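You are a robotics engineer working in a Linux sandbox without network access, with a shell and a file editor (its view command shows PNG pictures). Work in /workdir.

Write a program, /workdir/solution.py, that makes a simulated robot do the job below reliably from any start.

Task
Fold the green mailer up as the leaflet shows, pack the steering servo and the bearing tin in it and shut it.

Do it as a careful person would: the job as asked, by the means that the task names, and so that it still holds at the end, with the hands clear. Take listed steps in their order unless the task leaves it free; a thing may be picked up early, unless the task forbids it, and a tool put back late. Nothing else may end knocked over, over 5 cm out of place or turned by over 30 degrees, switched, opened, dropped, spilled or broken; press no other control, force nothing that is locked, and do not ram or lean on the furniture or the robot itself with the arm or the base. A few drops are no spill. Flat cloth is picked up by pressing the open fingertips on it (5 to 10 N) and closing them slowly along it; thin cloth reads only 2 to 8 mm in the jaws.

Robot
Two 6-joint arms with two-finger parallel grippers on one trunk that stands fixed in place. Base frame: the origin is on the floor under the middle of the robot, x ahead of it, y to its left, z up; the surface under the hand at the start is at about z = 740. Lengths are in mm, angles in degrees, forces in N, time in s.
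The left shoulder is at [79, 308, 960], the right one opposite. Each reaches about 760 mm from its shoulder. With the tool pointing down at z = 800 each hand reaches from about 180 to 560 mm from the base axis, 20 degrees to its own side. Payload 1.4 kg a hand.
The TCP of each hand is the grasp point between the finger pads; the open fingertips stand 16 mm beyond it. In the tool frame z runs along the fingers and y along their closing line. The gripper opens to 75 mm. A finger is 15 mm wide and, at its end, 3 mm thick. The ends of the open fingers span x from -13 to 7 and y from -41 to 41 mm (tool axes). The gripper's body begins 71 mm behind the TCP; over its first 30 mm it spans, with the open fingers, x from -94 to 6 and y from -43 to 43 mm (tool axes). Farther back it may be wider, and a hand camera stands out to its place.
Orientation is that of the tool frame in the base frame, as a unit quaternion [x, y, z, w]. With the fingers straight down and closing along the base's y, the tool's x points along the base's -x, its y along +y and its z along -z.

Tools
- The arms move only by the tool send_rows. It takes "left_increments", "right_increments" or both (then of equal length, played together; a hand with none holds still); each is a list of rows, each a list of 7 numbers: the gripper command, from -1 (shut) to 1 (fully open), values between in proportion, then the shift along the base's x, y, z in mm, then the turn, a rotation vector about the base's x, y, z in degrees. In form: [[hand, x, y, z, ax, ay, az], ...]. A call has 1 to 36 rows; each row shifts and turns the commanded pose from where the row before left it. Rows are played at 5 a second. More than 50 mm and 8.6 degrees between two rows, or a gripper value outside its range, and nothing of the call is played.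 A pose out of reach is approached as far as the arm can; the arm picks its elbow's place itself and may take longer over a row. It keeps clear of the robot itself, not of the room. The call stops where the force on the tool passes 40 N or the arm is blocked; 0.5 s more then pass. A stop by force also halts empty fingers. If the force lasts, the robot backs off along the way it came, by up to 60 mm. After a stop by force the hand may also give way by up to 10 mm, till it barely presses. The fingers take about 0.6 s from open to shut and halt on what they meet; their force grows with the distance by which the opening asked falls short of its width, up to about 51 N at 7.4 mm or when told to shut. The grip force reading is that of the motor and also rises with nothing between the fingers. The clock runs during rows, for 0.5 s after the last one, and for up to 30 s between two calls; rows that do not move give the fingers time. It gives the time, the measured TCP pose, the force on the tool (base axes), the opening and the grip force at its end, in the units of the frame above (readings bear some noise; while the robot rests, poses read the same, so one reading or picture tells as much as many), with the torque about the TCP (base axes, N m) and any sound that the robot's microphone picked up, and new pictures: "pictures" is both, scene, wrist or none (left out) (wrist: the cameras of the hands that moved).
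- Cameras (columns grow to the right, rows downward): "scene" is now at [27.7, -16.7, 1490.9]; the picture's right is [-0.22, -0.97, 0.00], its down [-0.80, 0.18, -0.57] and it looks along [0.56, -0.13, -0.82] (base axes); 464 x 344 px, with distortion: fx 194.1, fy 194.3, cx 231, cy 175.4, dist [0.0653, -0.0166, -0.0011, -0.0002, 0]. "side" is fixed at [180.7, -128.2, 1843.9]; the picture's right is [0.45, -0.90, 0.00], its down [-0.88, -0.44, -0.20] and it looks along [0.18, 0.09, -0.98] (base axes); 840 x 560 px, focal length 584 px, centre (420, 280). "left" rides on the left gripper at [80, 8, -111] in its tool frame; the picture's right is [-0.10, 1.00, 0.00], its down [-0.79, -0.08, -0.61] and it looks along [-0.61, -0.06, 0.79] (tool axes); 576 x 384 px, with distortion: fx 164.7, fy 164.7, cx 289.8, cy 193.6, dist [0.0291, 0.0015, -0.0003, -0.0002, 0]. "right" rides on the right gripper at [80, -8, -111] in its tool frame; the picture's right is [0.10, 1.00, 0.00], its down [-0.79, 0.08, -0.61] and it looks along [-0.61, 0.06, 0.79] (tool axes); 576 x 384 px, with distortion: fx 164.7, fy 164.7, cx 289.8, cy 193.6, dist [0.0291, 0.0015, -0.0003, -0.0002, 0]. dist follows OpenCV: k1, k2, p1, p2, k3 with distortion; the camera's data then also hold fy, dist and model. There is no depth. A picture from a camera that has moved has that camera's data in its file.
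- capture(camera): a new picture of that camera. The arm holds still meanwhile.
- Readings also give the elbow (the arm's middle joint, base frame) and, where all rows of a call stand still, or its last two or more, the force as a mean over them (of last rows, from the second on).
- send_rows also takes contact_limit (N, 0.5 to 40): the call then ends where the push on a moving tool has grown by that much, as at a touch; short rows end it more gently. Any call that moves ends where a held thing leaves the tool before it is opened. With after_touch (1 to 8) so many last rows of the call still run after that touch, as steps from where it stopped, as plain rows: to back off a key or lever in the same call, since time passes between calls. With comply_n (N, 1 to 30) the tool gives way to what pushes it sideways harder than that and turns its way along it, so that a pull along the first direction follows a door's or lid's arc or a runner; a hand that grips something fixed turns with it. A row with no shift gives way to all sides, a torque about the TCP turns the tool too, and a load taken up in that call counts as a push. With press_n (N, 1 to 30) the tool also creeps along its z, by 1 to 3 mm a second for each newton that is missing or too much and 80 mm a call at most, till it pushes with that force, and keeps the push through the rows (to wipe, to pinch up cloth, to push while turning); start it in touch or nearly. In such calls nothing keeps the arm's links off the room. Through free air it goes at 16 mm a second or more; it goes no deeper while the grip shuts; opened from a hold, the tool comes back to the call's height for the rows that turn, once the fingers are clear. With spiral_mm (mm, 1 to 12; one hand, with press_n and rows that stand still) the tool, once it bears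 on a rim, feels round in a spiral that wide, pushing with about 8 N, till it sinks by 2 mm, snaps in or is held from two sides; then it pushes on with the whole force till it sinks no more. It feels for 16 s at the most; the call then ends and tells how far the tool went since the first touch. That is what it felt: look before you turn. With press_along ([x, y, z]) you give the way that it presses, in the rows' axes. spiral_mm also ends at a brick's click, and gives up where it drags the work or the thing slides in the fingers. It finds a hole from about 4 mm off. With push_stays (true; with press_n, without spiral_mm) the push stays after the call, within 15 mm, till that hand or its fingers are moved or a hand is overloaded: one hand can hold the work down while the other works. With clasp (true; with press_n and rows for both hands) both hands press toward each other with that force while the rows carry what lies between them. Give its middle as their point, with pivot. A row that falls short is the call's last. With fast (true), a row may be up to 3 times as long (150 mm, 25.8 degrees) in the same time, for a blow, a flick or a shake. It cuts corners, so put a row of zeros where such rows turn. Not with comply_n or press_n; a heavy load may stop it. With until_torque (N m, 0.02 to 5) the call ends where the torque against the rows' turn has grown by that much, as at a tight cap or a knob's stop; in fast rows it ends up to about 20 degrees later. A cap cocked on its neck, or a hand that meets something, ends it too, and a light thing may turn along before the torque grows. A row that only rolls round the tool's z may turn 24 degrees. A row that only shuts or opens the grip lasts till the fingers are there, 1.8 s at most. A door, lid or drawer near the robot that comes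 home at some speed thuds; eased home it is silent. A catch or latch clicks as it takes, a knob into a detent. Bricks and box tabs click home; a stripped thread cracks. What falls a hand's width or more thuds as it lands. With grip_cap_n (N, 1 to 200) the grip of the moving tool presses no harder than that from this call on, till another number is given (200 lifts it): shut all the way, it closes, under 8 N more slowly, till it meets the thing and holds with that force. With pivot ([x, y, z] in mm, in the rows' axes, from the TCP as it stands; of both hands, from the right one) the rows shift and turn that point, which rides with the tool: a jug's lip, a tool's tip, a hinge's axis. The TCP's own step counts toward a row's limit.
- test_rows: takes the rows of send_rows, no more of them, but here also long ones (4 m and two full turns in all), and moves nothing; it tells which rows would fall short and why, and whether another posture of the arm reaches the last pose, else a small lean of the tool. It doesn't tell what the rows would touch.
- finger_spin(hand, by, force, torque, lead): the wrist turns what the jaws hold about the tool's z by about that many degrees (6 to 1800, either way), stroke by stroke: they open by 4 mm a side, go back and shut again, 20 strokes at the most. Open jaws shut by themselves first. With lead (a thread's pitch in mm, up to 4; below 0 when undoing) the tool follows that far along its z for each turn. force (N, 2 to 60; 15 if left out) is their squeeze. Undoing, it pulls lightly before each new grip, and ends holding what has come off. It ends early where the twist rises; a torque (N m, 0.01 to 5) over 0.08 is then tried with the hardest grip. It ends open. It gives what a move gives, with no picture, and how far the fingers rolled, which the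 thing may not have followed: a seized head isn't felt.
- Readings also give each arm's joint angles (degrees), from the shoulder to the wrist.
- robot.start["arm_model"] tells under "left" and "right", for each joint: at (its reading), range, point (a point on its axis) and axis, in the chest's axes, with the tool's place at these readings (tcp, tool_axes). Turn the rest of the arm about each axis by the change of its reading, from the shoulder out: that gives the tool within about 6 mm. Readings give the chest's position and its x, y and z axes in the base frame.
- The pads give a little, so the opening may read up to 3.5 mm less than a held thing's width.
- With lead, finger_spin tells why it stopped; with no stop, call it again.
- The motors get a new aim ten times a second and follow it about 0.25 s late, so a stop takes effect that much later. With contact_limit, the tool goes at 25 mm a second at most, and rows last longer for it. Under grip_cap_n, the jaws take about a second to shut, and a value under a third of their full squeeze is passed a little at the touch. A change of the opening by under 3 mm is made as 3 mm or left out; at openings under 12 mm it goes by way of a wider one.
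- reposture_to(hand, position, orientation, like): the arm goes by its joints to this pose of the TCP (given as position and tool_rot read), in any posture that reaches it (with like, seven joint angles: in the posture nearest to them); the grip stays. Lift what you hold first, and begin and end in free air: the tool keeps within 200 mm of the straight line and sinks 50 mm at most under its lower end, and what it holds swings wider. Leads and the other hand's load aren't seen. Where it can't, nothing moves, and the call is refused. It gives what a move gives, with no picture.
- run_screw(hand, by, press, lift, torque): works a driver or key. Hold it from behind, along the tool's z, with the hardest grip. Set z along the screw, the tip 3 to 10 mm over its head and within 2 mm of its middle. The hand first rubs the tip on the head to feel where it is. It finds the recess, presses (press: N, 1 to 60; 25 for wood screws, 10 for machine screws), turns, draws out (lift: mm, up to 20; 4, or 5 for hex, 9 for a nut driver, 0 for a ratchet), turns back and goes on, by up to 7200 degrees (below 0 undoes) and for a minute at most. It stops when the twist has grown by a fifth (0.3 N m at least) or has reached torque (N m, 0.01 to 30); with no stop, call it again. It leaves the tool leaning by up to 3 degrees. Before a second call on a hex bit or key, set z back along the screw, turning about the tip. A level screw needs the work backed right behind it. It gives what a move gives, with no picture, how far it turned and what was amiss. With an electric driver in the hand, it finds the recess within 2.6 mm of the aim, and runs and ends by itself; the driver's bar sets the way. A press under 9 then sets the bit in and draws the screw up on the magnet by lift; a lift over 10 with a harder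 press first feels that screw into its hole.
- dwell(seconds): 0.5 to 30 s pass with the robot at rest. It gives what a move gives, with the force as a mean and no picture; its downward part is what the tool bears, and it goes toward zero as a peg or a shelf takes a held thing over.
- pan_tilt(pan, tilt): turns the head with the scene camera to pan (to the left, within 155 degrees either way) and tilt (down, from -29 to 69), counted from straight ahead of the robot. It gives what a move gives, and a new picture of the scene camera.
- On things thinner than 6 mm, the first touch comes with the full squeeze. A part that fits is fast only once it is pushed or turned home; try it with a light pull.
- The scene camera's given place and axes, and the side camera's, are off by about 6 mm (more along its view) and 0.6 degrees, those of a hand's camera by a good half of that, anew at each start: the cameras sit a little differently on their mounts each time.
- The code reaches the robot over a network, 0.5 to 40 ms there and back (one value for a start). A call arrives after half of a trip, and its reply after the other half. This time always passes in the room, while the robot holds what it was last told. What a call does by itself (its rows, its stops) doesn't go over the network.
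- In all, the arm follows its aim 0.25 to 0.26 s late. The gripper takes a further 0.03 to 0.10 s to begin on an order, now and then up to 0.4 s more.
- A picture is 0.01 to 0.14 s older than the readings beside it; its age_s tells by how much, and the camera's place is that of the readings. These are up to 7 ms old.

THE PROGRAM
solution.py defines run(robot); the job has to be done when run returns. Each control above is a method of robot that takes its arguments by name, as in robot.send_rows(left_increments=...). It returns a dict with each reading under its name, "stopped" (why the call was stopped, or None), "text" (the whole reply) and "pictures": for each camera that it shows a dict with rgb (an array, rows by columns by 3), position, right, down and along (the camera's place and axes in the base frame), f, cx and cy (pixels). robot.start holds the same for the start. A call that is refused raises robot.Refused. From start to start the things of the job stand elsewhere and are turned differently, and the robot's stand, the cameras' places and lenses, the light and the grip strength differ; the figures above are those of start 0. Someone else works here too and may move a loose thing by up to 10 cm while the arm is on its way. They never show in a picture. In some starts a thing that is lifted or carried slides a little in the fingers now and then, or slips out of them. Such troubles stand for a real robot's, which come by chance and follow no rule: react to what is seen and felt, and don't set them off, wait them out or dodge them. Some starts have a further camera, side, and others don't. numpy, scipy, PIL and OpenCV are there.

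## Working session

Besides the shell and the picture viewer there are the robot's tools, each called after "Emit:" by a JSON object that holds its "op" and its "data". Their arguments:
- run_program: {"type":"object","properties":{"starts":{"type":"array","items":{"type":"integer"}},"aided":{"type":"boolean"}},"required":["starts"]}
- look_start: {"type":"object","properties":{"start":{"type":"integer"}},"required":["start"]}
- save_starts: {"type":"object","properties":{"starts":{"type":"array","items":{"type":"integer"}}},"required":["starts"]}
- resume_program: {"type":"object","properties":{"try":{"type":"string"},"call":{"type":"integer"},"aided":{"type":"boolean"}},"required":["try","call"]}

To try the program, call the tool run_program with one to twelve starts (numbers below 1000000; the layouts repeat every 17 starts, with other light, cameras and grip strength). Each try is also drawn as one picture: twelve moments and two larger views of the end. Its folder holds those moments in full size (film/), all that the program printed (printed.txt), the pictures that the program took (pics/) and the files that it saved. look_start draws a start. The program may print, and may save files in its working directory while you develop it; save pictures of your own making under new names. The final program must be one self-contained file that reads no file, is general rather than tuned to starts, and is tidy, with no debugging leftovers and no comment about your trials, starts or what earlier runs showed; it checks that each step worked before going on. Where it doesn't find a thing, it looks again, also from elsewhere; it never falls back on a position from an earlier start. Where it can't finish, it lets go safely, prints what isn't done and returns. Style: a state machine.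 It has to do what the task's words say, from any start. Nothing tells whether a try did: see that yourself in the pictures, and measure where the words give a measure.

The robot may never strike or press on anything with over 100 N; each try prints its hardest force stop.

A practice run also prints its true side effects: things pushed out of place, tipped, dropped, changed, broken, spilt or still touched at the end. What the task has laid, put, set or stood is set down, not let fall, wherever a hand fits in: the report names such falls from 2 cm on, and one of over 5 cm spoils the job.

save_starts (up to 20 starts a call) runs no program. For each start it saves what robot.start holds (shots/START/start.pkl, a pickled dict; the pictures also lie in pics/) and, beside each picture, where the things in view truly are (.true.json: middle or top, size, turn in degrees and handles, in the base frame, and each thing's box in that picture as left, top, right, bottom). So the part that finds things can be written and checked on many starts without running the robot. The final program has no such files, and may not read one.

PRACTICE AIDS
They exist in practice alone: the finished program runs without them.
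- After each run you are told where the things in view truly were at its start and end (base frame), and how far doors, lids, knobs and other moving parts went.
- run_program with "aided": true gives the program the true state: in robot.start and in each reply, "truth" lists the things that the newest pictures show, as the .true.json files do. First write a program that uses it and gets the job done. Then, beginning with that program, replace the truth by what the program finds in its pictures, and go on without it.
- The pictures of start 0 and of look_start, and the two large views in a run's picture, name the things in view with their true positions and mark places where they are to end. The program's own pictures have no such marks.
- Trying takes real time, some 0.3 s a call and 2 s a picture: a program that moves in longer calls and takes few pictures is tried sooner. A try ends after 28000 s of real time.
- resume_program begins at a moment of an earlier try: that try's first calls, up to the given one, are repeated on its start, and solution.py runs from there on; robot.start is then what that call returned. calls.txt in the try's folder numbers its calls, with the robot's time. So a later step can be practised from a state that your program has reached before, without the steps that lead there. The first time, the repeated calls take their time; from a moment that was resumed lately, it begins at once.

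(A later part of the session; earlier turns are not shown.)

```bash
cd /workdir && cat src/e_*.py src/f_*.py
```

```text
# ------------------------------------------------------------------ moving

class Trouble(Exception):
    """A step went wrong; the hands have to get clear and the scene be looked at anew."""


def load(force, lever=(0, 0, 0)):
    """Force and moment about TIP of a force that the hand exerts at lever from TIP."""
    return np.concatenate([force, np.cross(lever, force)])


class Way(NamedTuple):
    """A waypoint of TIP. What is left out stays as it was; push is the force, or load, that the hand is to exert."""
    tip: object = None
    tool: object = None
    opening: object = None
    push: object = None
    rows: object = None


class Hand(Arm):
    """An arm with what it was last told. Commands lead the aim by the joints' friction and by the push."""

    def __init__(self, hand, start):
        super().__init__(hand, start)
        self.side, self.mark = (1, "L") if hand == "left" else (-1, "R")
        self.usual_lead = np.zeros(6)
        self.opening = start[hand + "_gripper_width"]
        self.restart(start)

    def restart(self, reply):
        self.sent = *self.read_pose(reply), self.opening
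        self.heading, self.lead, self.push = np.zeros(6), np.zeros(6), np.zeros(6)
        self.read(reply)
        self.aim = self.motors.copy()

    def read(self, reply):
        tip, tool = self.read_pose(reply)
        self.motors = self.unchain(tip[None], tool[None])[0][0]
        self.width, self.force = reply[self.hand + "_gripper_width"], vec(*reply[self.hand + "_wrist_force"])

    @property
    def angles(self):
        return self.motors - BACKLASH * self.heading - FLEX * self.torques(self.motors[None], self.push[None])[0]

    def now(self):
        return [part[0] for part in self.pose(self.angles[None])]

    def aimed(self):
        return [part[0] for part in self.pose(self.aim[None])]

    def reaches(self, ways, room=2):
        return self.solve([w.tip for w in ways], [w.tool for w in ways])[1].min() > room

    def eased(self, tip, tool, opening=None):
        """A waypoint in free air, moved off the robot's stand and turned as far as the arm needs to reach it."""
        camera = tip + tool @ CAMERA
        tip = tip + max(0, STAND + 55 - camera[0]) * (camera[2] < 970) * EX
        reach = (tip - self.points[0]) * vec(1, 1, 0)
        to_easiest = to_rotvec(frame(unit(reach) * norm(reach / 620) ** 2 - EZ, -reach) @ tool.T)
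        tools = [turn(np.cross(reach, EZ), angle) @ tool for angle in range(0, 25, 4)]
        tools += [from_rotvec(share * to_easiest) @ tool for share in np.linspace(0.1, 1, 10)]
        room = self.solve([tip] * len(tools), tools)[1]
        return Way(tip, tools[np.minimum(room, 7).argmax()], opening)

    def trace(self, ways, pace, swing):
        """Joint angles, opening and push for each row of a way through these waypoints."""
        (tip, tool), opening, push, steps = self.aimed(), self.opening, self.push, []
        for way in ways:
            shift = np.zeros(3) if way.tip is None else way.tip - tip
            twist = np.zeros(3) if way.tool is None else to_rotvec(way.tool @ tool.T)
            widen = 0 if way.opening is None else way.opening - opening
            press = np.zeros(6) if way.push is None else np.pad(way.push, (0, 6 - len(way.push))) - push
            rows = way.rows or int(max(norm(shift) / pace, norm(twist) / swing, abs(widen) / 25, norm(press[:3]) / 5)) + 1
            for share in np.arange(1, rows + 1) / rows:
                steps.append((tip + share * shift, from_rotvec(share * twist) @ tool, opening + share * widen, push + share * press))
            tip, tool, opening, push = steps[-1]
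        tips, tools, openings, pushes = map(np.array, zip(*steps))
        q, room = self.solve(tips, tools)
        if room.min() < 0:
            raise Trouble(f"the {self.hand} hand can't reach {tips[room.argmin()].round()}")
        return q, openings, pushes

    def command(self, q, openings, pushes):
        """The poses to command for the joints to go along q."""
        leads = []
        for target in q:
            travel = target - self.aim
            self.heading = np.clip(self.heading + travel / 0.2, -1, 1)
            self.lead = self.usual_lead + (self.lead - self.usual_lead) * np.exp(-abs(travel) / 3)
            self.aim = target
            leads.append(self.lead + (DEADBAND + BACKLASH) * self.heading)
        commanded = np.clip(q + leads + (SOFTNESS + FLEX) * self.torques(q, pushes), self.limits[:, 0] + 0.7, self.limits[:, 1] - 0.7)
        self.opening, self.push = openings[-1], pushes[-1]
        return list(zip(*self.chain(commanded)[:2], openings))

    def rows(self, poses):
        """Rows for send_rows that lead through these commanded poses."""
        rows = []
        for tip, tool, opening in poses:
            shift = tip - self.sent[0] - (tool - self.sent[1]) @ TIP
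            rows.append([np.clip(opening / 37.5 - 1, -1, 1), *shift, *to_rotvec(tool @ self.sent[1].T)])
            self.sent = tip, tool, opening
        return rows

    def mend(self):
        """Changes the leads so that each joint makes up what it lacks of its aim."""
        lack = self.aim - self.angles
        lacking = abs(lack) > 0.07
        onward = lacking & (np.sign(lack) * self.heading > 0.9)
        self.usual_lead += 0.15 * lack * (abs(self.heading) > 0.9)
        self.lead += lack * np.where(onward, 1, 0.4 * lacking)
        self.heading = np.where(lacking, np.sign(lack), self.heading)


class Rig:
    """Both hands, the cameras and the microphone."""

    def __init__(self, robot):
        self.robot = robot
        self.hands = [Hand(name, robot.start) for name in HANDS]
        self.scene_camera, self.heard = None, ""

    def take(self, reply):
        self.heard += str(reply.get("heard", ""))
        for hand in self.hands:
            hand.read(reply)
        short = [value for key, value in reply.items() if "out of reach" in key]
        if reply["stopped"] or short:
            for hand in self.hands:
                hand.restart(reply)
            raise Trouble(reply["stopped"] or short[0])

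    def move(self, paths, pace=30, swing=7, **options):
        """Takes each hand of paths through its waypoints, at so many millimetres and degrees a row."""
        traces = {hand: hand.trace(ways, pace, swing) for hand, ways in paths.items()}
        count = max(len(q) for q, _, _ in traces.values())
        self.play({hand: hand.command(*[np.concatenate([part, part[[-1] * (count - len(part))]]) for part in trace])
                   for hand, trace in traces.items()}, **options)

    def play(self, plans, **options):
        """Sends commanded poses. Card that gives way in the jaws stops a call as a lost load does; it then goes on."""
        rows = np.array([hand.rows(poses) for hand, poses in plans.items()])
        splits = np.maximum(norm(rows[..., 1:4], axis=2) / 49, norm(rows[..., 4:], axis=2) / 8.4).max(0).astype(int) + 1
        rows[..., 1:] /= splits[:, None]
        rows, sources = np.repeat(rows, splits, 1), np.repeat(np.arange(len(splits)), splits)
        for first in range(0, len(sources), 36):
            parts = {hand.hand + "_increments": part[first:first + 36].tolist() for hand, part in zip(plans, rows)}
            reply = self.robot.send_rows(**parts, **options)
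            if "left the tool" in (reply["stopped"] or ""):
                row = re.search(r"row (\d+)", reply["stopped"])
                played = sources[min(first + int(row[1]) - 1, len(sources) - 1)] if row else -1
                return self.resume(reply, {hand: poses[played:] for hand, poses in plans.items()}, options)
            self.take(reply)

    def resume(self, reply, plans, options):
        resting = {hand: [hand.sent] * 2 for hand in self.hands if hand not in plans}
        self.take({**reply, "stopped": None})
        for hand in self.hands:
            hand.sent = *hand.read_pose(reply), hand.opening
        if resting:
            self.play(resting)
        self.play(plans, **options)

    def settle(self, hands, within=1.5):
        """Brings hands that are in free air right onto their aims."""
        self.move({hand: [Way(rows=1)] for hand in hands})
        for _ in range(4):
            misses = {hand: norm(hand.now()[0] - hand.aimed()[0]) for hand in hands}
            off = [hand for hand in hands if misses[hand] > within]
            if max(misses.values()) > 15:
                raise Trouble("something is in the way")
            if not off:
                return
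            for hand in off:
                hand.mend()
            self.move({hand: [Way(rows=2)] for hand in off})

    def wait(self, seconds):
        self.take(self.robot.dwell(seconds=seconds))

    def look(self, hand):
        view = View(self.robot.capture(camera=hand.hand)["pictures"][hand.hand])
        view.position, view.axes = [part[0] for part in hand.camera(hand.angles[None])]
        return view

    def survey(self):
        view = View(self.robot.capture(camera="scene")["pictures"]["scene"])
        view.position, view.axes = self.scene_camera or (view.position, view.axes)
        return view

    def aim_head(self, pan, tilt):
        self.scene_camera = None
        self.take(self.robot.pan_tilt(pan=pan, tilt=tilt))


def calibrate(hands, sightings, mailer):
    """Fits the arms' errors and the blank's place to sightings: hand, joint angles, view and covariance.

    Each sighting's camera was fitted to the blank as it lies in mailer. Gives the blank and the typical miss."""
    size = len(ERRORS_EXPECTED)
    slack = np.diag(vec(0.5, 0.5, 0.5, 0.1, 0.1, 0.1) ** 2)
    groups = []
    for hand in hands:
        own = [s for s in sightings if s[0] is hand]
        if own:
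            groups.append((hand, np.array([s[1] for s in own]), mailer.to_own([s[2].position for s in own]),
                           mailer.axes.T @ np.array([s[2].axes for s in own]),
                           np.array([np.linalg.inv(np.linalg.cholesky(s[3] + slack)) for s in own])))

    def moved(x):
        return Mailer(mailer.origin + x[-4:-1] * vec(10, 10, 1), mailer.yaw + 1.5 * x[-1])

    def misses(x):
        blank, parts = moved(x), []
        for i, (hand, q, positions, axes, whiten) in enumerate(groups):
            hand.errors = ERRORS_EXPECTED + ERRORS_SPREAD * x[i * size:(i + 1) * size]
            position, rot = hand.camera(q)
            miss = np.hstack([blank.to_world(positions) - position, to_rotvec(blank.axes @ axes @ rot.transpose(0, 2, 1))])
            parts.append((whiten @ miss[..., None]).ravel())
        return np.concatenate(parts + [x])

    x = least_squares(misses, np.zeros(len(groups) * size + 4), method="lm", xtol=1e-4).x
    return moved(x), np.sqrt(np.mean(misses(x)[:-len(x)] ** 2))


# ------------------------------------------------------------------ what all steps share

RELAXED = np.zeros(3)
FULL_GRIP = 200
DETOURS = [vec(x, 0, z) for x, z in ((0, 0), (0, 35), (-35, 0), (-35, 35), (0, 70), (-70, 0), (-70, 50), (0, 110), (35, 35))]


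def stand_off(tool, normal):
    """How far the shut fingertips reach from TIP along a normal."""
    return 6 * abs(tool[:, 0] @ normal) + 3 * abs(tool[:, 1] @ normal)


def toward(axis, way):
    """The axis or its opposite, whichever points along the way."""
    return axis if axis @ way > 0 else -axis


class Bench:
    """The rig, what is known of the table and the things on it, and the moves that all steps are made of."""

    def __init__(self, robot):
        self.rig = Rig(robot)
        self.left, self.right = self.hands = self.rig.hands
        self.mailer, self.table, self.things = None, None, things_to_pack()
        self.locked = set()  # the hands whose side walls have clicked home
        self.last_seen, self.upset = dict.fromkeys(CREASES, 0), False
        self.held = None  # a hand, the thing in it and where it was taken

    def other(self, hand):
        return self.right if hand is self.left else self.left

    def lid_side(self):
        """The hand that the lid points to while the mailer lies sideways."""
        return self.left if self.mailer.axes[1, 1] > 0 else self.right

    def outward(self, hand):
        """The way from the box to a hand's side, while the lid is at the back."""
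        return -hand.side * self.mailer.axes[:, 0]

    def lean(self, hand, inward, ahead, bearing):
        """A posture that is square to the mailer."""
        return turn(EZ, (self.mailer.yaw + 45) % 90 - 45) @ posture(hand.side, inward, ahead, bearing)

    def go(self, hand, *ways, **options):
        self.rig.move({hand: ways}, **options)

    def clearance(self, hand, ways):
        """How near the hand comes, along these waypoints, to the card, the robot and what stands at the back."""
        try:
            middles, radii = hand.balls(*hand.trace(ways, 20, 7)[:2])
        except Trouble:
            return -np.inf
        other, (x, y, z) = self.other(hand), middles.T
        their_middles, their_radii = other.balls(other.aim[None], vec(other.opening))
        gaps = [(norm(middles[:, None] - their_middles, axis=2) - their_radii).min(1) - 15, z - TABLE + 15,
                np.hypot(np.maximum(x - STAND, 0), np.maximum(abs(z - 882) - 13, 0))]
        if self.mailer:
            gaps.append(cKDTree(self.mailer.cloud()).query(middles)[0])
            gaps.append(np.maximum(self.table.far + 0.2 * (z - TABLE) - x, abs(y) - 260))
        return (np.min(gaps, 0) - radii).min()

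    def route(self, hand, before, first, last, after):
        """Waypoints from first to last, straight or by the least detour that keeps clear, between other waypoints."""
        best = (-np.inf, [*before, first, last, *after])
        for rank, detour in enumerate(DETOURS):
            middle = [hand.eased(way.tip + detour, way.tool, way.opening) for way in (first, last)] if rank else []
            ways = [*before, first, *middle, last, *after]
            score = min(self.clearance(hand, ways), 25) - rank
            if score > best[0]:
                best = score, ways
            if best[0] >= 24 - rank:
                break
        return best[1]

    def withdraw(self, goals):
        """Draws each hand back along its fingers, then out to its side, then to its goal."""
        paths = {}
        for hand, goal in goals.items():
            tip, tool = hand.aimed()
            clear = tip - tool[:, 2] * np.clip((TABLE + 80 - tip[2]) / max(-tool[2, 2], 0.1), 0, 130)
            aside = vec(min(clear[0], 400), goal.tip[1], max(clear[2], goal.tip[2] - 30))
            paths[hand] = self.route(hand, [Way(push=RELAXED)], hand.eased(clear, tool), hand.eased(aside, tool), [goal, Way(rows=2)])
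        self.rig.move(paths, pace=40, grip_cap_n=FULL_GRIP)

    def park(self, *hands):
        """Takes hands out of the scene camera's view of the table."""
        self.withdraw({hand: Way(vec(240, 440 * hand.side, TABLE + 210), posture(hand.side, 0, 0, 0)) for hand in hands})

    def stand_by(self, *hands):
        """Takes hands to where their cameras see all of the mailer, and no wall edge-on for both."""
        m, goals = self.mailer, {}
        for hand in hands:
            out = 230 + 70 * max(0, hand.side * m.axes[1, 1]) + max(0, hand.side * m.origin[1])
            ahead, lean = (70, (28, 5, 65)) if hand is self.right and m.axes[0, 1] > 0.7 else (-20, (25, 15, 0))
            spot = vec(np.clip(m.origin[0], 355, 420) + ahead, hand.side * out, TABLE + 130)
            goals[hand] = Way(spot, posture(hand.side, *lean))
        self.withdraw(goals)

    def observe(self, *hands):
        """Finds the mailer's place and creases anew. Gives the scene camera's view."""
        self.stand_by(*hands)
        views = [self.rig.survey()] + [self.rig.look(hand) for hand in hands]
        fixed = [name + hand.mark for hand in self.locked for name in LOCKED] + ["front", "back"] * bool(self.locked)
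        changed = {name: angle for name, angle in self.last_seen.items() if abs(angle - self.mailer.angles[name]) > 3}
        doubtful = [name for name in CREASES if name not in fixed and (self.upset or name in changed)]
        guesses = [self.mailer] + [self.mailer.copy(**{name: changed[name] for name in doubtful if name in changed})] * bool(changed)
        found = recognise(guesses, views, doubtful, fixed)
        if share_seen(found, views) < 0.93:
            raise Trouble("the mailer doesn't look as expected")
        self.mailer, self.last_seen, self.upset = found, dict(found.angles), False
        return views[0]

    def confirm(self, hand):
        """Checks with a hand's camera that the mailer still lies where it was seen."""
        views = [self.rig.look(hand)]
        found = search_place(self.mailer, views)
        better = agreement(found, views) > 1.07 * agreement(self.mailer, views) + 500
        if better and norm(found.origin - self.mailer.origin) + 2 * abs(found.yaw - self.mailer.yaw) > 10:
            raise Trouble("the mailer has moved")

    def approach(self, hand, tip, tool, opening):
        """Turns the hand where it stands, then brings it in."""
        first, last = hand.eased(hand.aimed()[0], tool, opening), hand.eased(tip, tool)
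        self.go(hand, *self.route(hand, [], first, last, [Way(rows=2)]), pace=40)

    def descend(self, hand, tip, tool, run_up):
        """Comes down from above and along the fingers to a place just short of a touch."""
        self.go(hand, Way(tip - run_up * tool[:, 2], tool), Way(tip, rows=4), Way(rows=1))
        self.rig.settle([hand])

    def press(self, hand, spot, tool, force, check=True):
        """Holds the card down at a spot with shut fingers."""
        self.approach(hand, spot + 85 * EZ, tool, 0)
        if check:
            self.confirm(hand)
        self.go(hand, Way(spot + 8 * EZ, tool, rows=5), Way(rows=1))
        self.rig.settle([hand], 2.5)
        self.go(hand, Way(spot, rows=2), Way(push=-force * EZ), Way(rows=1))

    def lift_off(self, hand, height):
        tip, tool = hand.aimed()
        self.go(hand, Way(push=RELAXED, rows=4), Way(tip + 8 * EZ, rows=2), hand.eased(tip + height * EZ, tool))

    def grip_front(self, hand, x, depth, tool, opening=40, upright=False, cap=FULL_GRIP, check=True):
        """Takes the front wall by its faces, and sets it upright if asked. Gives the place of the grip."""
        m = self.mailer
        spot = m.point("front", x, depth - 113, CARD / 2)
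        above = spot - (depth + 14) * tool[:, 2]
        self.approach(hand, vec(*(above - 25 * tool[:, 2])[:2], TABLE + 100), tool, opening)
        if check:
            self.confirm(hand)
        self.descend(hand, above, tool, 25)
        if upright:
            m.angles["front"] = 88
        held = m.point("front", x, depth - 113, CARD / 2)
        self.go(hand, Way(spot, rows=4), Way(held, opening=0, rows=3), Way(rows=3), grip_cap_n=cap)
        if not 1 < hand.width < 9:
            raise Trouble("the front wall isn't in the jaws")
        return held

    def release_front(self, hand):
        tip, tool = hand.aimed()
        self.go(hand, Way(push=RELAXED, rows=2), Way(opening=18, rows=3), Way(tip - 40 * tool[:, 2]), grip_cap_n=FULL_GRIP)

    def behind(self, crease, angle, panel, x, y, tool, effort=1, gap=0):
        """A waypoint with the shut fingers on a panel's outer face, pushing a crease to that angle."""
        m = self.mailer.copy(**{crease: angle})
        spot, normal, (pivot, axis) = m.point(panel, x, y), m.normal(panel), m.crease(crease)
        tip = spot - normal * (stand_off(tool, normal) + gap)
        tip[2] = max(tip[2], TABLE + 1 + stand_off(tool, EZ))
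        moment = CREASE_LENGTHS[crease.rstrip("RL")] * 1.3 * np.radians(0.45 * angle + 4)
        return Way(tip, tool, push=effort * normal * moment / (np.cross(spot - pivot, normal) @ axis), rows=1)

    def tipping(self, crease, tip, tool, follow):
        """Waypoints, by angle and force, that tip the box about a crease whose panel is held down."""
        pivot, axis = self.mailer.crease(crease)

        def way(angle, force):
            lever = turn(-axis, angle) @ (tip - pivot)
            return Way(pivot + lever, turn(-axis, follow * angle) @ tool, push=force * unit(np.cross(-axis, lever)), rows=1)
        return way
```

```bash
cd /workdir && cat src/g_*.py src/h_*.py
```

```text
# ------------------------------------------------------------------ steps: getting ready

# Where a hand looks at the blank from: ahead of, outward of and above its middle, and its posture.
LOOKOUTS = [(-40, 60, 150, 0, 0, 30), (-20, -30, 80, 17, 6, 70), (-60, 120, 80, 39, 6, 90),
            (0, 130, 90, 42, 0, 0), (-70, 100, 100, -17, 6, -20), (-70, 0, 80, 6, 39, 30),
            (10, 40, 120, -11, 17, 110), (20, 120, 150, 27, 31, 120), (-30, 70, 70, 11, 11, 50)]


class Layout(Bench):
    """Learning how the arms truly stand, and putting the mailer where it is worked on."""

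    def learn(self):
        """Fits the arms' errors and the scene camera to views of the flat blank."""
        self.park(*self.hands)
        self.rig.aim_head(0, 62)
        scene = self.rig.survey()
        blank, match = find_blank(scene)
        if match < 0.6:
            raise Trouble("the flat mailer isn't in sight")
        blank, sightings = track(blank, [scene]), []
        for hand in self.hands:
            hand.errors = ERRORS_EXPECTED.copy()
        for hand in self.hands:
            self.sight_blank(hand, blank, sightings)
        scene = self.rig.survey()
        later = track(search_place(blank, [scene]), [scene])
        if norm(later.origin - blank.origin) + 2 * abs(later.yaw - blank.yaw) > 4:
            raise Trouble("the mailer has moved")
        mailer, miss = calibrate(self.hands, sightings, blank)
        if miss > 3 or place_camera(mailer, scene, (10, 6, 4, 3, 3), 9, 0.7) is None:
            raise Trouble("the views of the mailer don't agree")
        self.rig.scene_camera = scene.position, scene.axes
        for thing in self.things:
            thing.spot(scene, vec(450, 0), 600, 4)
        self.mailer, self.table = mailer, Table(scene, mailer, self.things)

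    def sight_blank(self, hand, blank, sightings):
        estimate, count = calibrate(self.hands, sightings, blank)[0] if sightings else blank, 0
        for ahead, out, up, *lean in LOOKOUTS:
            spot = vec(np.clip(blank.origin[0], 330, 450) + ahead, blank.origin[1] + hand.side * out, TABLE + up)
            way = Way(spot, posture(hand.side, *lean), 75)
            if not hand.reaches([way], 10):
                continue
            self.go(hand, way, Way(rows=2), pace=45)
            view = self.rig.look(hand)
            view.position = blank.to_world(estimate.to_own(view.position))
            view.axes = blank.axes @ estimate.axes.T @ view.axes
            covariance = place_camera(blank, view, (28, 20, 14, 10, 6, 4, 3, 3), 15, 4)
            if covariance is not None:
                sightings.append((hand, hand.angles, view, covariance))
                count += 1
                if count == 2:
                    estimate, _ = calibrate(self.hands, sightings, blank)
        self.park(hand)
        if count < 5:
            raise Trouble(f"the {hand.hand} camera had too few good views of the mailer")

    def work_place(self, yaw, ahead, depth):
        """The mailer before the robot at that yaw: on the table, and depth short of what stands behind it."""
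        x = min(max(ahead, self.table.near + 65), self.table.far - depth)
        return Mailer([x, 0, self.mailer.origin[2]], yaw, self.mailer.angles)

    def sideways(self):
        """Where the blank is to lie for its first creases, as far as there is room to turn it there."""
        m = self.mailer
        by = wrap((0 if m.axes[1, 1] > 0 else 180) - m.yaw)
        swept = max(np.vstack(m.moved(0, 0, share * by).outlines())[:, 0].max() for share in np.linspace(0, 1, 10))
        return self.work_place(m.yaw + by, 355, swept - m.origin[0] + 20)

    def slide(self):
        """Drags the flat blank under a fingertip."""
        m = self.mailer
        hand, way = self.left if m.origin[1] > 0 else self.right, self.sideways().origin - m.origin
        stroke = 1.4 * way + 10 * unit(way)  # the fingertip slips as it drags
        spot = m.origin + vec(np.clip(330 - m.origin[0] - min(stroke[0], 0), -30, 40), 0, CARD)
        self.press(hand, spot, posture(hand.side, 20, 15, 70), 9)
        self.go(hand, Way(push=9 * (0.55 * unit(way) - EZ), rows=2), Way(spot + stroke), Way(rows=1), pace=10)
        self.mailer = m.moved(*way[:2], 0)
        self.lift_off(hand, 60)

    def spin(self):
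        """Pins the flat blank in its middle and draws it round by the edge of a side flap or of a wing.

        The fingertip always trails toward its own shoulder, since it jams on the table when it leads."""
        m, goal = self.mailer, self.sideways()
        by = goal.yaw - m.yaw
        hand = self.left if by > 0 else self.right
        pin, edge, outward, bearing = self.other(hand), vec(-170 * hand.side, 50, 0), EY, 0
        if abs(by) > 69:
            by, bearing = by - 61 * hand.side, 45
        elif hand is self.lid_side():
            edge, outward = vec(129 * hand.side, 176, 0), hand.side * EX

        def way(angle, gap=0):
            turned = m.moved(0, 0, angle)
            spot, normal = turned.to_world(edge), turned.axes @ outward
            reach = (spot - hand.points[0]) * vec(1, 1, 0)
            slope = np.interp(norm(reach), [330, 480, 640], [0.1, 0.27, 0.78])
            tool = frame(slope * unit(reach) - EZ, turn(EZ, -hand.side * bearing) @ -reach)
            tip = spot + normal * (stand_off(tool, normal) + gap) + stand_off(tool, EZ) * EZ
            return Way(tip, tool, push=-5 * EZ - 4 * normal * (gap == 0), rows=1)

        self.press(pin, m.origin + CARD * EZ, posture(pin.side, 35, 15, 90), 5)
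        first = way(0, 12)
        self.approach(hand, first.tip + 70 * EZ, first.tool, 0)
        self.descend(hand, first.tip + 6 * EZ, first.tool, 20)
        self.go(hand, Way(first.tip, push=-EZ, rows=6), Way(rows=2), Way(push=first.push, rows=4), way(0)._replace(rows=4))
        self.go(hand, *map(way, np.linspace(0, by, int(abs(by) / 3) + 3)), Way(rows=2))
        self.mailer = m.moved(0, 0, by)
        self.go(hand, Way(way(by, 10).tip + 10 * EZ, push=RELAXED, rows=3))
        self.stand_by(hand)
        self.lift_off(pin, 60)

    def shift(self, goal):
        """Moves the mailer by its upright front wall."""
        m = self.mailer
        by, way = wrap(goal.yaw - m.yaw), goal.origin - m.origin
        hand = self.lid_side() if abs(m.axes[1, 1]) > 0.4 else self.left if m.origin[1] > -20 else self.right
        tool = self.over_front(hand, 12)
        grip = m.to_own(self.grip_front(hand, 22 * hand.side, 18, tool, opening=30, cap=25))
        poses = [m.moved(*share * way[:2], share * by) for share in np.linspace(0, 1, int(max(abs(by) / 4, norm(way) / 12)) + 3)]
        self.go(hand, *[Way(pose.to_world(grip), pose.axes @ m.axes.T @ tool, rows=1) for pose in poses], Way(rows=2))
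        self.rig.settle([hand], 3)
        self.mailer = poses[-1]
        self.release_front(hand)

    def over_front(self, hand, slope):
        """Tool axes that straddle the front wall, the fingers sloping away from the shoulder."""
        along = toward(self.mailer.axes[:, 0], self.mailer.origin - hand.points[0])
        return frame(along * np.tan(np.radians(slope)) - EZ, -along)


# ------------------------------------------------------------------ steps: folding
# A crease holds stiffly till it cracks, and then springs back by about two fifths. So each one is
# cracked first, then folded far beyond its angle and held there for a while.

class Folding(Layout):
    """The front and back walls, the ears and the rolled side walls."""

    def crack_front(self):
        """Pinches the front wall between its edge and the base, and rocks the hand to bend it up."""
        m, hand = self.mailer, self.lid_side()
        x, axis, inward = -35 * np.sign(m.axes[0, 0]), -m.axes[:, 0], m.axes[:, 1]

        def pinch(angle, gap=0):
            heel = m.to_world([x, np.interp(angle, [12, 25], [-49, -52]), 2.5])
            edge = m.copy(front=angle).point("front", x, -113 - gap)
            return (heel + edge) / 2, frame(toward(np.cross(axis, edge - heel), -EZ), x * m.axes[:, 0]), (heel - edge) / 2

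        def rocked(angle):
            tip, tool, to_heel = pinch(angle)
            lift = np.interp(angle, [0, 17, 25, 35], [0, 6, 5, 2.5])
            push = load(-(22 + lift) * EZ, to_heel) + load(lift * turn(axis, angle) @ EZ + 5 * inward, -to_heel)
            return Way(tip, tool, push=push, rows=1)

        tip, tool, to_heel = pinch(0, 6)
        self.approach(hand, tip + 70 * EZ, tool, 70)
        self.confirm(hand)
        self.descend(hand, tip + 8 * EZ, tool, 20)
        self.go(hand, Way(tip, rows=2), Way(push=load(-7 * EZ, 0.3 * to_heel)), Way(rows=1))
        tip, tool, to_heel = pinch(0)
        self.go(hand, Way(tip, tool, 58, rows=4), Way(rows=2), Way(push=load(-22 * EZ, 0.8 * to_heel) + load(5 * inward), rows=4), grip_cap_n=5)
        self.go(hand, Way(opening=45, rows=1), Way(rows=3), *map(rocked, range(2, 41, 4)), grip_cap_n=15)
        self.go(hand, Way(opening=72, push=RELAXED, rows=4), Way(hand.aimed()[0] + 60 * EZ), grip_cap_n=FULL_GRIP)
        m.angles["front"] = 10

    def fold_front(self):
        m, holder = self.mailer, self.lid_side()
        hand, x = self.other(holder), 40 * np.sign(m.axes[0, 0])
        tool = self.lean(hand, 40, 0, 0)
        self.press(holder, m.to_world([0, 40, CARD]), self.lean(holder, 35, 10, 30), 15)
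        self.approach(hand, m.to_world([x, -151, 90]), tool, 0)
        self.descend(hand, m.to_world([x, -125, 6]), tool, 40)
        self.go(hand, Way(m.to_world([x, -98, 4]), rows=4), Way(rows=1))
        self.go(hand, *[self.behind("front", a, "front", x, -100, tool) for a in np.linspace(15, 148, 30)], Way(rows=2))
        self.rig.wait(20)
        m.angles["front"] = 85
        self.go(hand, *[self.behind("front", a, "front", x, -100, tool, 0) for a in range(140, 59, -8)], Way(m.to_world([x, -110, 90])))
        self.lift_off(holder, 80)

    def crack_back(self):
        """Holds the back wall down and tips the base up by the front wall."""
        m, holder = self.mailer, self.lid_side()
        hand = self.other(holder)
        tool = self.over_front(hand, 0)
        self.press(holder, m.to_world([0, 88, CARD]), self.lean(holder, 48, 9, -8), 18)
        grip = self.grip_front(hand, -24 * np.sign(m.axes[0, 0]), 26, tool, check=False)
        way = self.tipping("back", grip, tool, 0.42)
        self.go(hand, *[way(a, np.interp(a, [0, 16, 28], [0, 3.5, 1.2])) for a in np.arange(2, 41, 2.5)], Way(rows=2))
        self.rig.wait(5)
        self.go(hand, *[way(a, 0) for a in np.linspace(36, 20, 5)], Way(opening=30, rows=3))
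        tip, tool = hand.aimed()
        self.rig.move({hand: [hand.eased(tip + 45 * EZ - 15 * m.axes[:, 1], tool)],
                       holder: [Way(push=RELAXED, rows=4), Way(m.to_world([0, 110, 70]))]})
        return ("raise_back",)

    def raise_back(self):
        """Holds the base down, which lifts the cracked lid, and raises the lid from under its far end."""
        m, hand = self.mailer, self.lid_side()
        holder, far = self.other(hand), np.sign(m.axes[0, 0])

        def way(angle, effort=1):
            return self.behind("back", angle, "tuck", 10 * far, 232, self.lean(hand, np.interp(angle, [25, 70], [50, 55]), 10, 0), effort)

        self.press(holder, m.to_world([15 * far, 22, CARD]), self.lean(holder, 15, 5, 0), 15, check=False)
        self.mailer.angles["back"] = max(m.angles["back"], 10)
        self.observe(hand)
        m = self.mailer
        if m.angles["back"] < 4:
            raise Trouble("the lid still lies flat")
        self.approach(hand, m.to_world([-15 * far, 295, 70]), way(0).tool, 0)
        self.go(hand, Way(m.to_world([-15 * far, 290, 10])), Way(rows=1))
        self.rig.settle([hand])
        self.go(hand, Way(m.to_world([-15 * far, 285, 5])), Way(m.to_world([10 * far, 238, 5]), rows=5), Way(rows=1))
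        self.go(hand, *map(way, range(9, 73, 3)), Way(rows=2))
        self.rig.wait(10)
        m.angles["back"] = 34
        self.go(hand, *[way(a, 0) for a in range(67, 26, -5)], Way(m.to_world([-15 * far, 290, 100])))
        self.lift_off(holder, 100)

    def fold_back(self):
        m, hand, holder = self.mailer, self.left, self.right

        def way(angle, effort=1, gap=0):
            tool = self.lean(hand, 60, np.interp(angle, [40, 90], [8.6, -5.2]), np.interp(angle, [40, 80, 140], [-15, -8, -42]))
            pushing = self.behind("back", angle, "lid", np.interp(angle, [65, 100], [-100, -50]), 172, tool, effort, gap)
            down = -m.copy(back=angle).placements()["back"][0][:, 1]
            return pushing._replace(push=pushing.push + 0.5 * norm(pushing.push) * down)

        start, out = min(m.angles["back"], 65), self.outward(hand)
        self.press(holder, m.to_world([112, -25, CARD]), self.lean(holder, 50, 6, -5), 21)
        first = way(start - 10, 0, 4)
        self.approach(hand, first.tip + 70 * out + 15 * EZ, first.tool, 0)
        self.go(hand, Way(first.tip, rows=5), *map(way, np.arange(start - 6, 151, 4)), Way(rows=2))
        self.rig.wait(20)
        m.angles["back"] = 85
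        self.go(hand, *[way(a, 0) for a in range(144, 69, -6)], Way(way(72).tip + 90 * out + 10 * EZ))
        self.lift_off(holder, 50)

    def fold_ears(self, hand, walls):
        m, holder, s, out = self.mailer, self.other(hand), -hand.side, 45 * self.outward(hand)

        def way(wall, angle, effort=1, gap=0):
            name, y, leans = (wall + "_ear" + hand.mark, *((72, [-20, 5, 17]) if wall == "back" else (-72, [22, 0, -12])))
            tool = self.lean(hand, np.interp(angle, [30, 90], [28, 36]), np.interp(angle, [20, 90, 135], leans), -78)
            return self.behind(name, angle, name, 125 * s, y, tool, effort, gap)

        self.press(holder, m.to_world([-20 * s, 10, CARD]), self.lean(holder, 35, 12, 88), 15)
        for wall in walls:
            first = way(wall, 0, 0, 9)
            if wall == walls[0]:
                self.approach(hand, first.tip + 1.3 * out + 50 * EZ, first.tool, 0)
            self.descend(hand, first.tip + out, first.tool, 10)
            self.go(hand, Way(first.tip, rows=4), Way(rows=1), *[way(wall, a) for a in range(0, 139, 6)], Way(rows=2))
            self.rig.wait(12)
            m.angles[wall + "_ear" + hand.mark] = 84
            self.go(hand, *[way(wall, a, 0) for a in range(130, 59, -10)], Way(way(wall, 60).tip + 1.3 * out + 10 * EZ))
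        self.lift_off(holder, 8)

    def make_side(self, hand):
        """Raises a side wall, rolls it over the ears and clicks its tabs into the base."""
        holder, outer = self.other(hand), "outer" + hand.mark
        tool, cracked = self.lean(holder, 30, 6, 90), self.mailer.angles[outer] > 9
        if not cracked:
            self.press(hand, self.mailer.to_world([-128 * hand.side, -10, CARD]), self.lean(hand, 50, 36, -27), 12)
        grip = self.grip_front(holder, 47 * hand.side, 20, tool, upright=True, check=cracked)
        if not cracked:
            self.crack_side(hand, self.tipping(outer, grip, tool, 0.8))
        self.go(holder, Way(push=-8 * EZ), Way(rows=1))
        self.observe(hand)
        if self.mailer.angles[outer] < 6:
            raise Trouble(f"the {hand.hand} side flap still lies flat")
        if self.mailer.angles["back"] < 82:
            self.right_back(hand)
        self.roll_side(hand)
        self.click_side(hand)
        self.release_front(holder)

    def crack_side(self, hand, way):
        """Tips the box by its front wall while the hand holds its side flap down."""
        m, tipper, s = self.mailer, self.other(hand), -hand.side
        self.go(tipper, *[way(a, np.interp(a, [0, 16, 28], [0, 3, 2])) for a in np.arange(2, 48, 2.5)], Way(rows=2))
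        self.rig.wait(6)
        self.go(tipper, *[way(a, 0) for a in np.linspace(43, 24, 5)])
        self.go(hand, Way(push=RELAXED, rows=4), Way(m.to_world([130 * s, -14, 28]), rows=3), Way(rows=1),
                Way(m.to_world([165 * s, -30, 60]), rows=3), Way(m.to_world([220 * s, -10, 110])))
        self.go(tipper, *[way(a, 0) for a in np.linspace(20, 0, 6)])
        m.angles["outer" + hand.mark] = 14

    def right_back(self, hand):
        """Pushes the back wall upright by a wing, so that the side wall can roll over its ear."""
        m, out, tool = self.mailer, self.outward(hand), self.lean(hand, 55, -5, -10)

        def way(angle, effort, gap=0):
            return self.behind("back", angle, "wing" + hand.mark, -103 * hand.side, 168, tool, effort, gap)

        first = way(min(m.angles["back"], 76) - 6, 0, 3)
        self.approach(hand, first.tip + 60 * out, tool, 0)
        self.go(hand, Way(first.tip, rows=4), *[way(a, 0.3) for a in range(72, 93, 4)], Way(rows=2))
        m.angles["back"] = 86
        self.go(hand, *[way(a, 0) for a in range(88, 75, -4)], Way(way(76, 0).tip + 90 * out))

    def roll_side(self, hand):
        """One finger carries the flap's end up, over and down; the other comes down outside the wall."""
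        m, s, out = self.mailer, -hand.side, self.outward(hand)
        outer, top, inner = [name + hand.mark for name in ("outer", "top", "inner")]

        def way(a):
            rolled = m.copy(**{outer: min(a, 91), top: np.clip(a - 91, 0, 90), inner: max(a - 181, 0)})
            tool = self.lean(hand, np.interp(a, [30, 90, 165, 200, 240], [50, 42, 35, 15, 0]),
                             np.interp(a, [25, 70], [8, 30]), np.interp(a, [90, 200], [-10, 0]))
            normal, across = rolled.normal(inner), toward(tool[:, 1], out)
            pad = rolled.point(inner, 197 * s, -8) - normal * (6 * abs(tool[:, 0] @ normal) + max(0, -3 * across @ normal))
            pad[2] = max(pad[2] - np.interp(a, [215, 240, 255], [0, 4, 0]), TABLE + 6 + stand_off(tool, EZ))
            room = (92.2 + np.interp(a, [180, 215, 245, 270], [14, 8, 6, 0]) - s * m.to_own(pad)[0]) / (across @ out)
            opening = np.interp(a, [45, 95], [0, 72]) if a < 150 else np.clip(room, 0, 72)
            force = np.interp(a, [10, 90, 112, 125, 180], [0.3, 1, 3.5, 1.8, 2.5]) * normal
            if a > 181:
                force = np.interp(a, [180, 200, 215, 240], [2.5, 4, 2.5, 0]) * normal * EZ
            return Way(pad + across * opening / 2, tool, opening, force, rows=1)

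        start = min(m.angles[outer], 60)
        first = way(start - 7)
        self.approach(hand, first.tip + 50 * out + 70 * EZ, first.tool, first.opening)
        self.go(hand, Way(first.tip + 45 * out + 4 * EZ), Way(first.tip + 38 * out, rows=2))
        self.go(hand, Way(first.tip, rows=5), Way(rows=1))
        for angles in (np.linspace(start - 3, 90, 22), np.linspace(95, 165, 15), np.linspace(169, 200, 9), np.linspace(206, 245, 8)):
            self.go(hand, *map(way, angles), Way(rows=2))
        m.angles.update({name + hand.mark: angle for name, angle in LOCKED.items()}, front=89, back=89)

    def click_side(self, hand):
        """Squeezes the double wall, then slides down it with an ever lighter grip till its tabs click."""
        m, tool = self.mailer, self.lean(hand, 0, 30, 0)

        def astride(width, height, opening, push=0):
            return Way(m.to_world([-hand.side * (92.2 - width / 2), -8, height]), tool, opening, -push * EZ, rows=2)

        self.rig.heard = ""
        self.go(hand, astride(28, 22, 28), astride(20, 18, 20), astride(10, 18, 0), Way(rows=7), grip_cap_n=FULL_GRIP)
        for lower, grip in enumerate((10, 6, 4, 2.5, 1.5)):
            if self.rig.heard.count("click") >= 2:
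                break
            self.go(hand, astride(10, 17 - lower, 0, grip), Way(rows=3), grip_cap_n=grip)
        if "click" in self.rig.heard:
            self.locked.add(hand)
        self.go(hand, astride(10, 22, 0), astride(10, 24, 35), Way(rows=2))
        clear = hand.aimed()[0] + 62 * EZ - 15 * m.axes[:, 1]
        self.go(hand, Way(clear), Way(clear + 110 * self.outward(hand) + 18 * EZ, self.lean(hand, 15, 15, 0)), grip_cap_n=FULL_GRIP)
```

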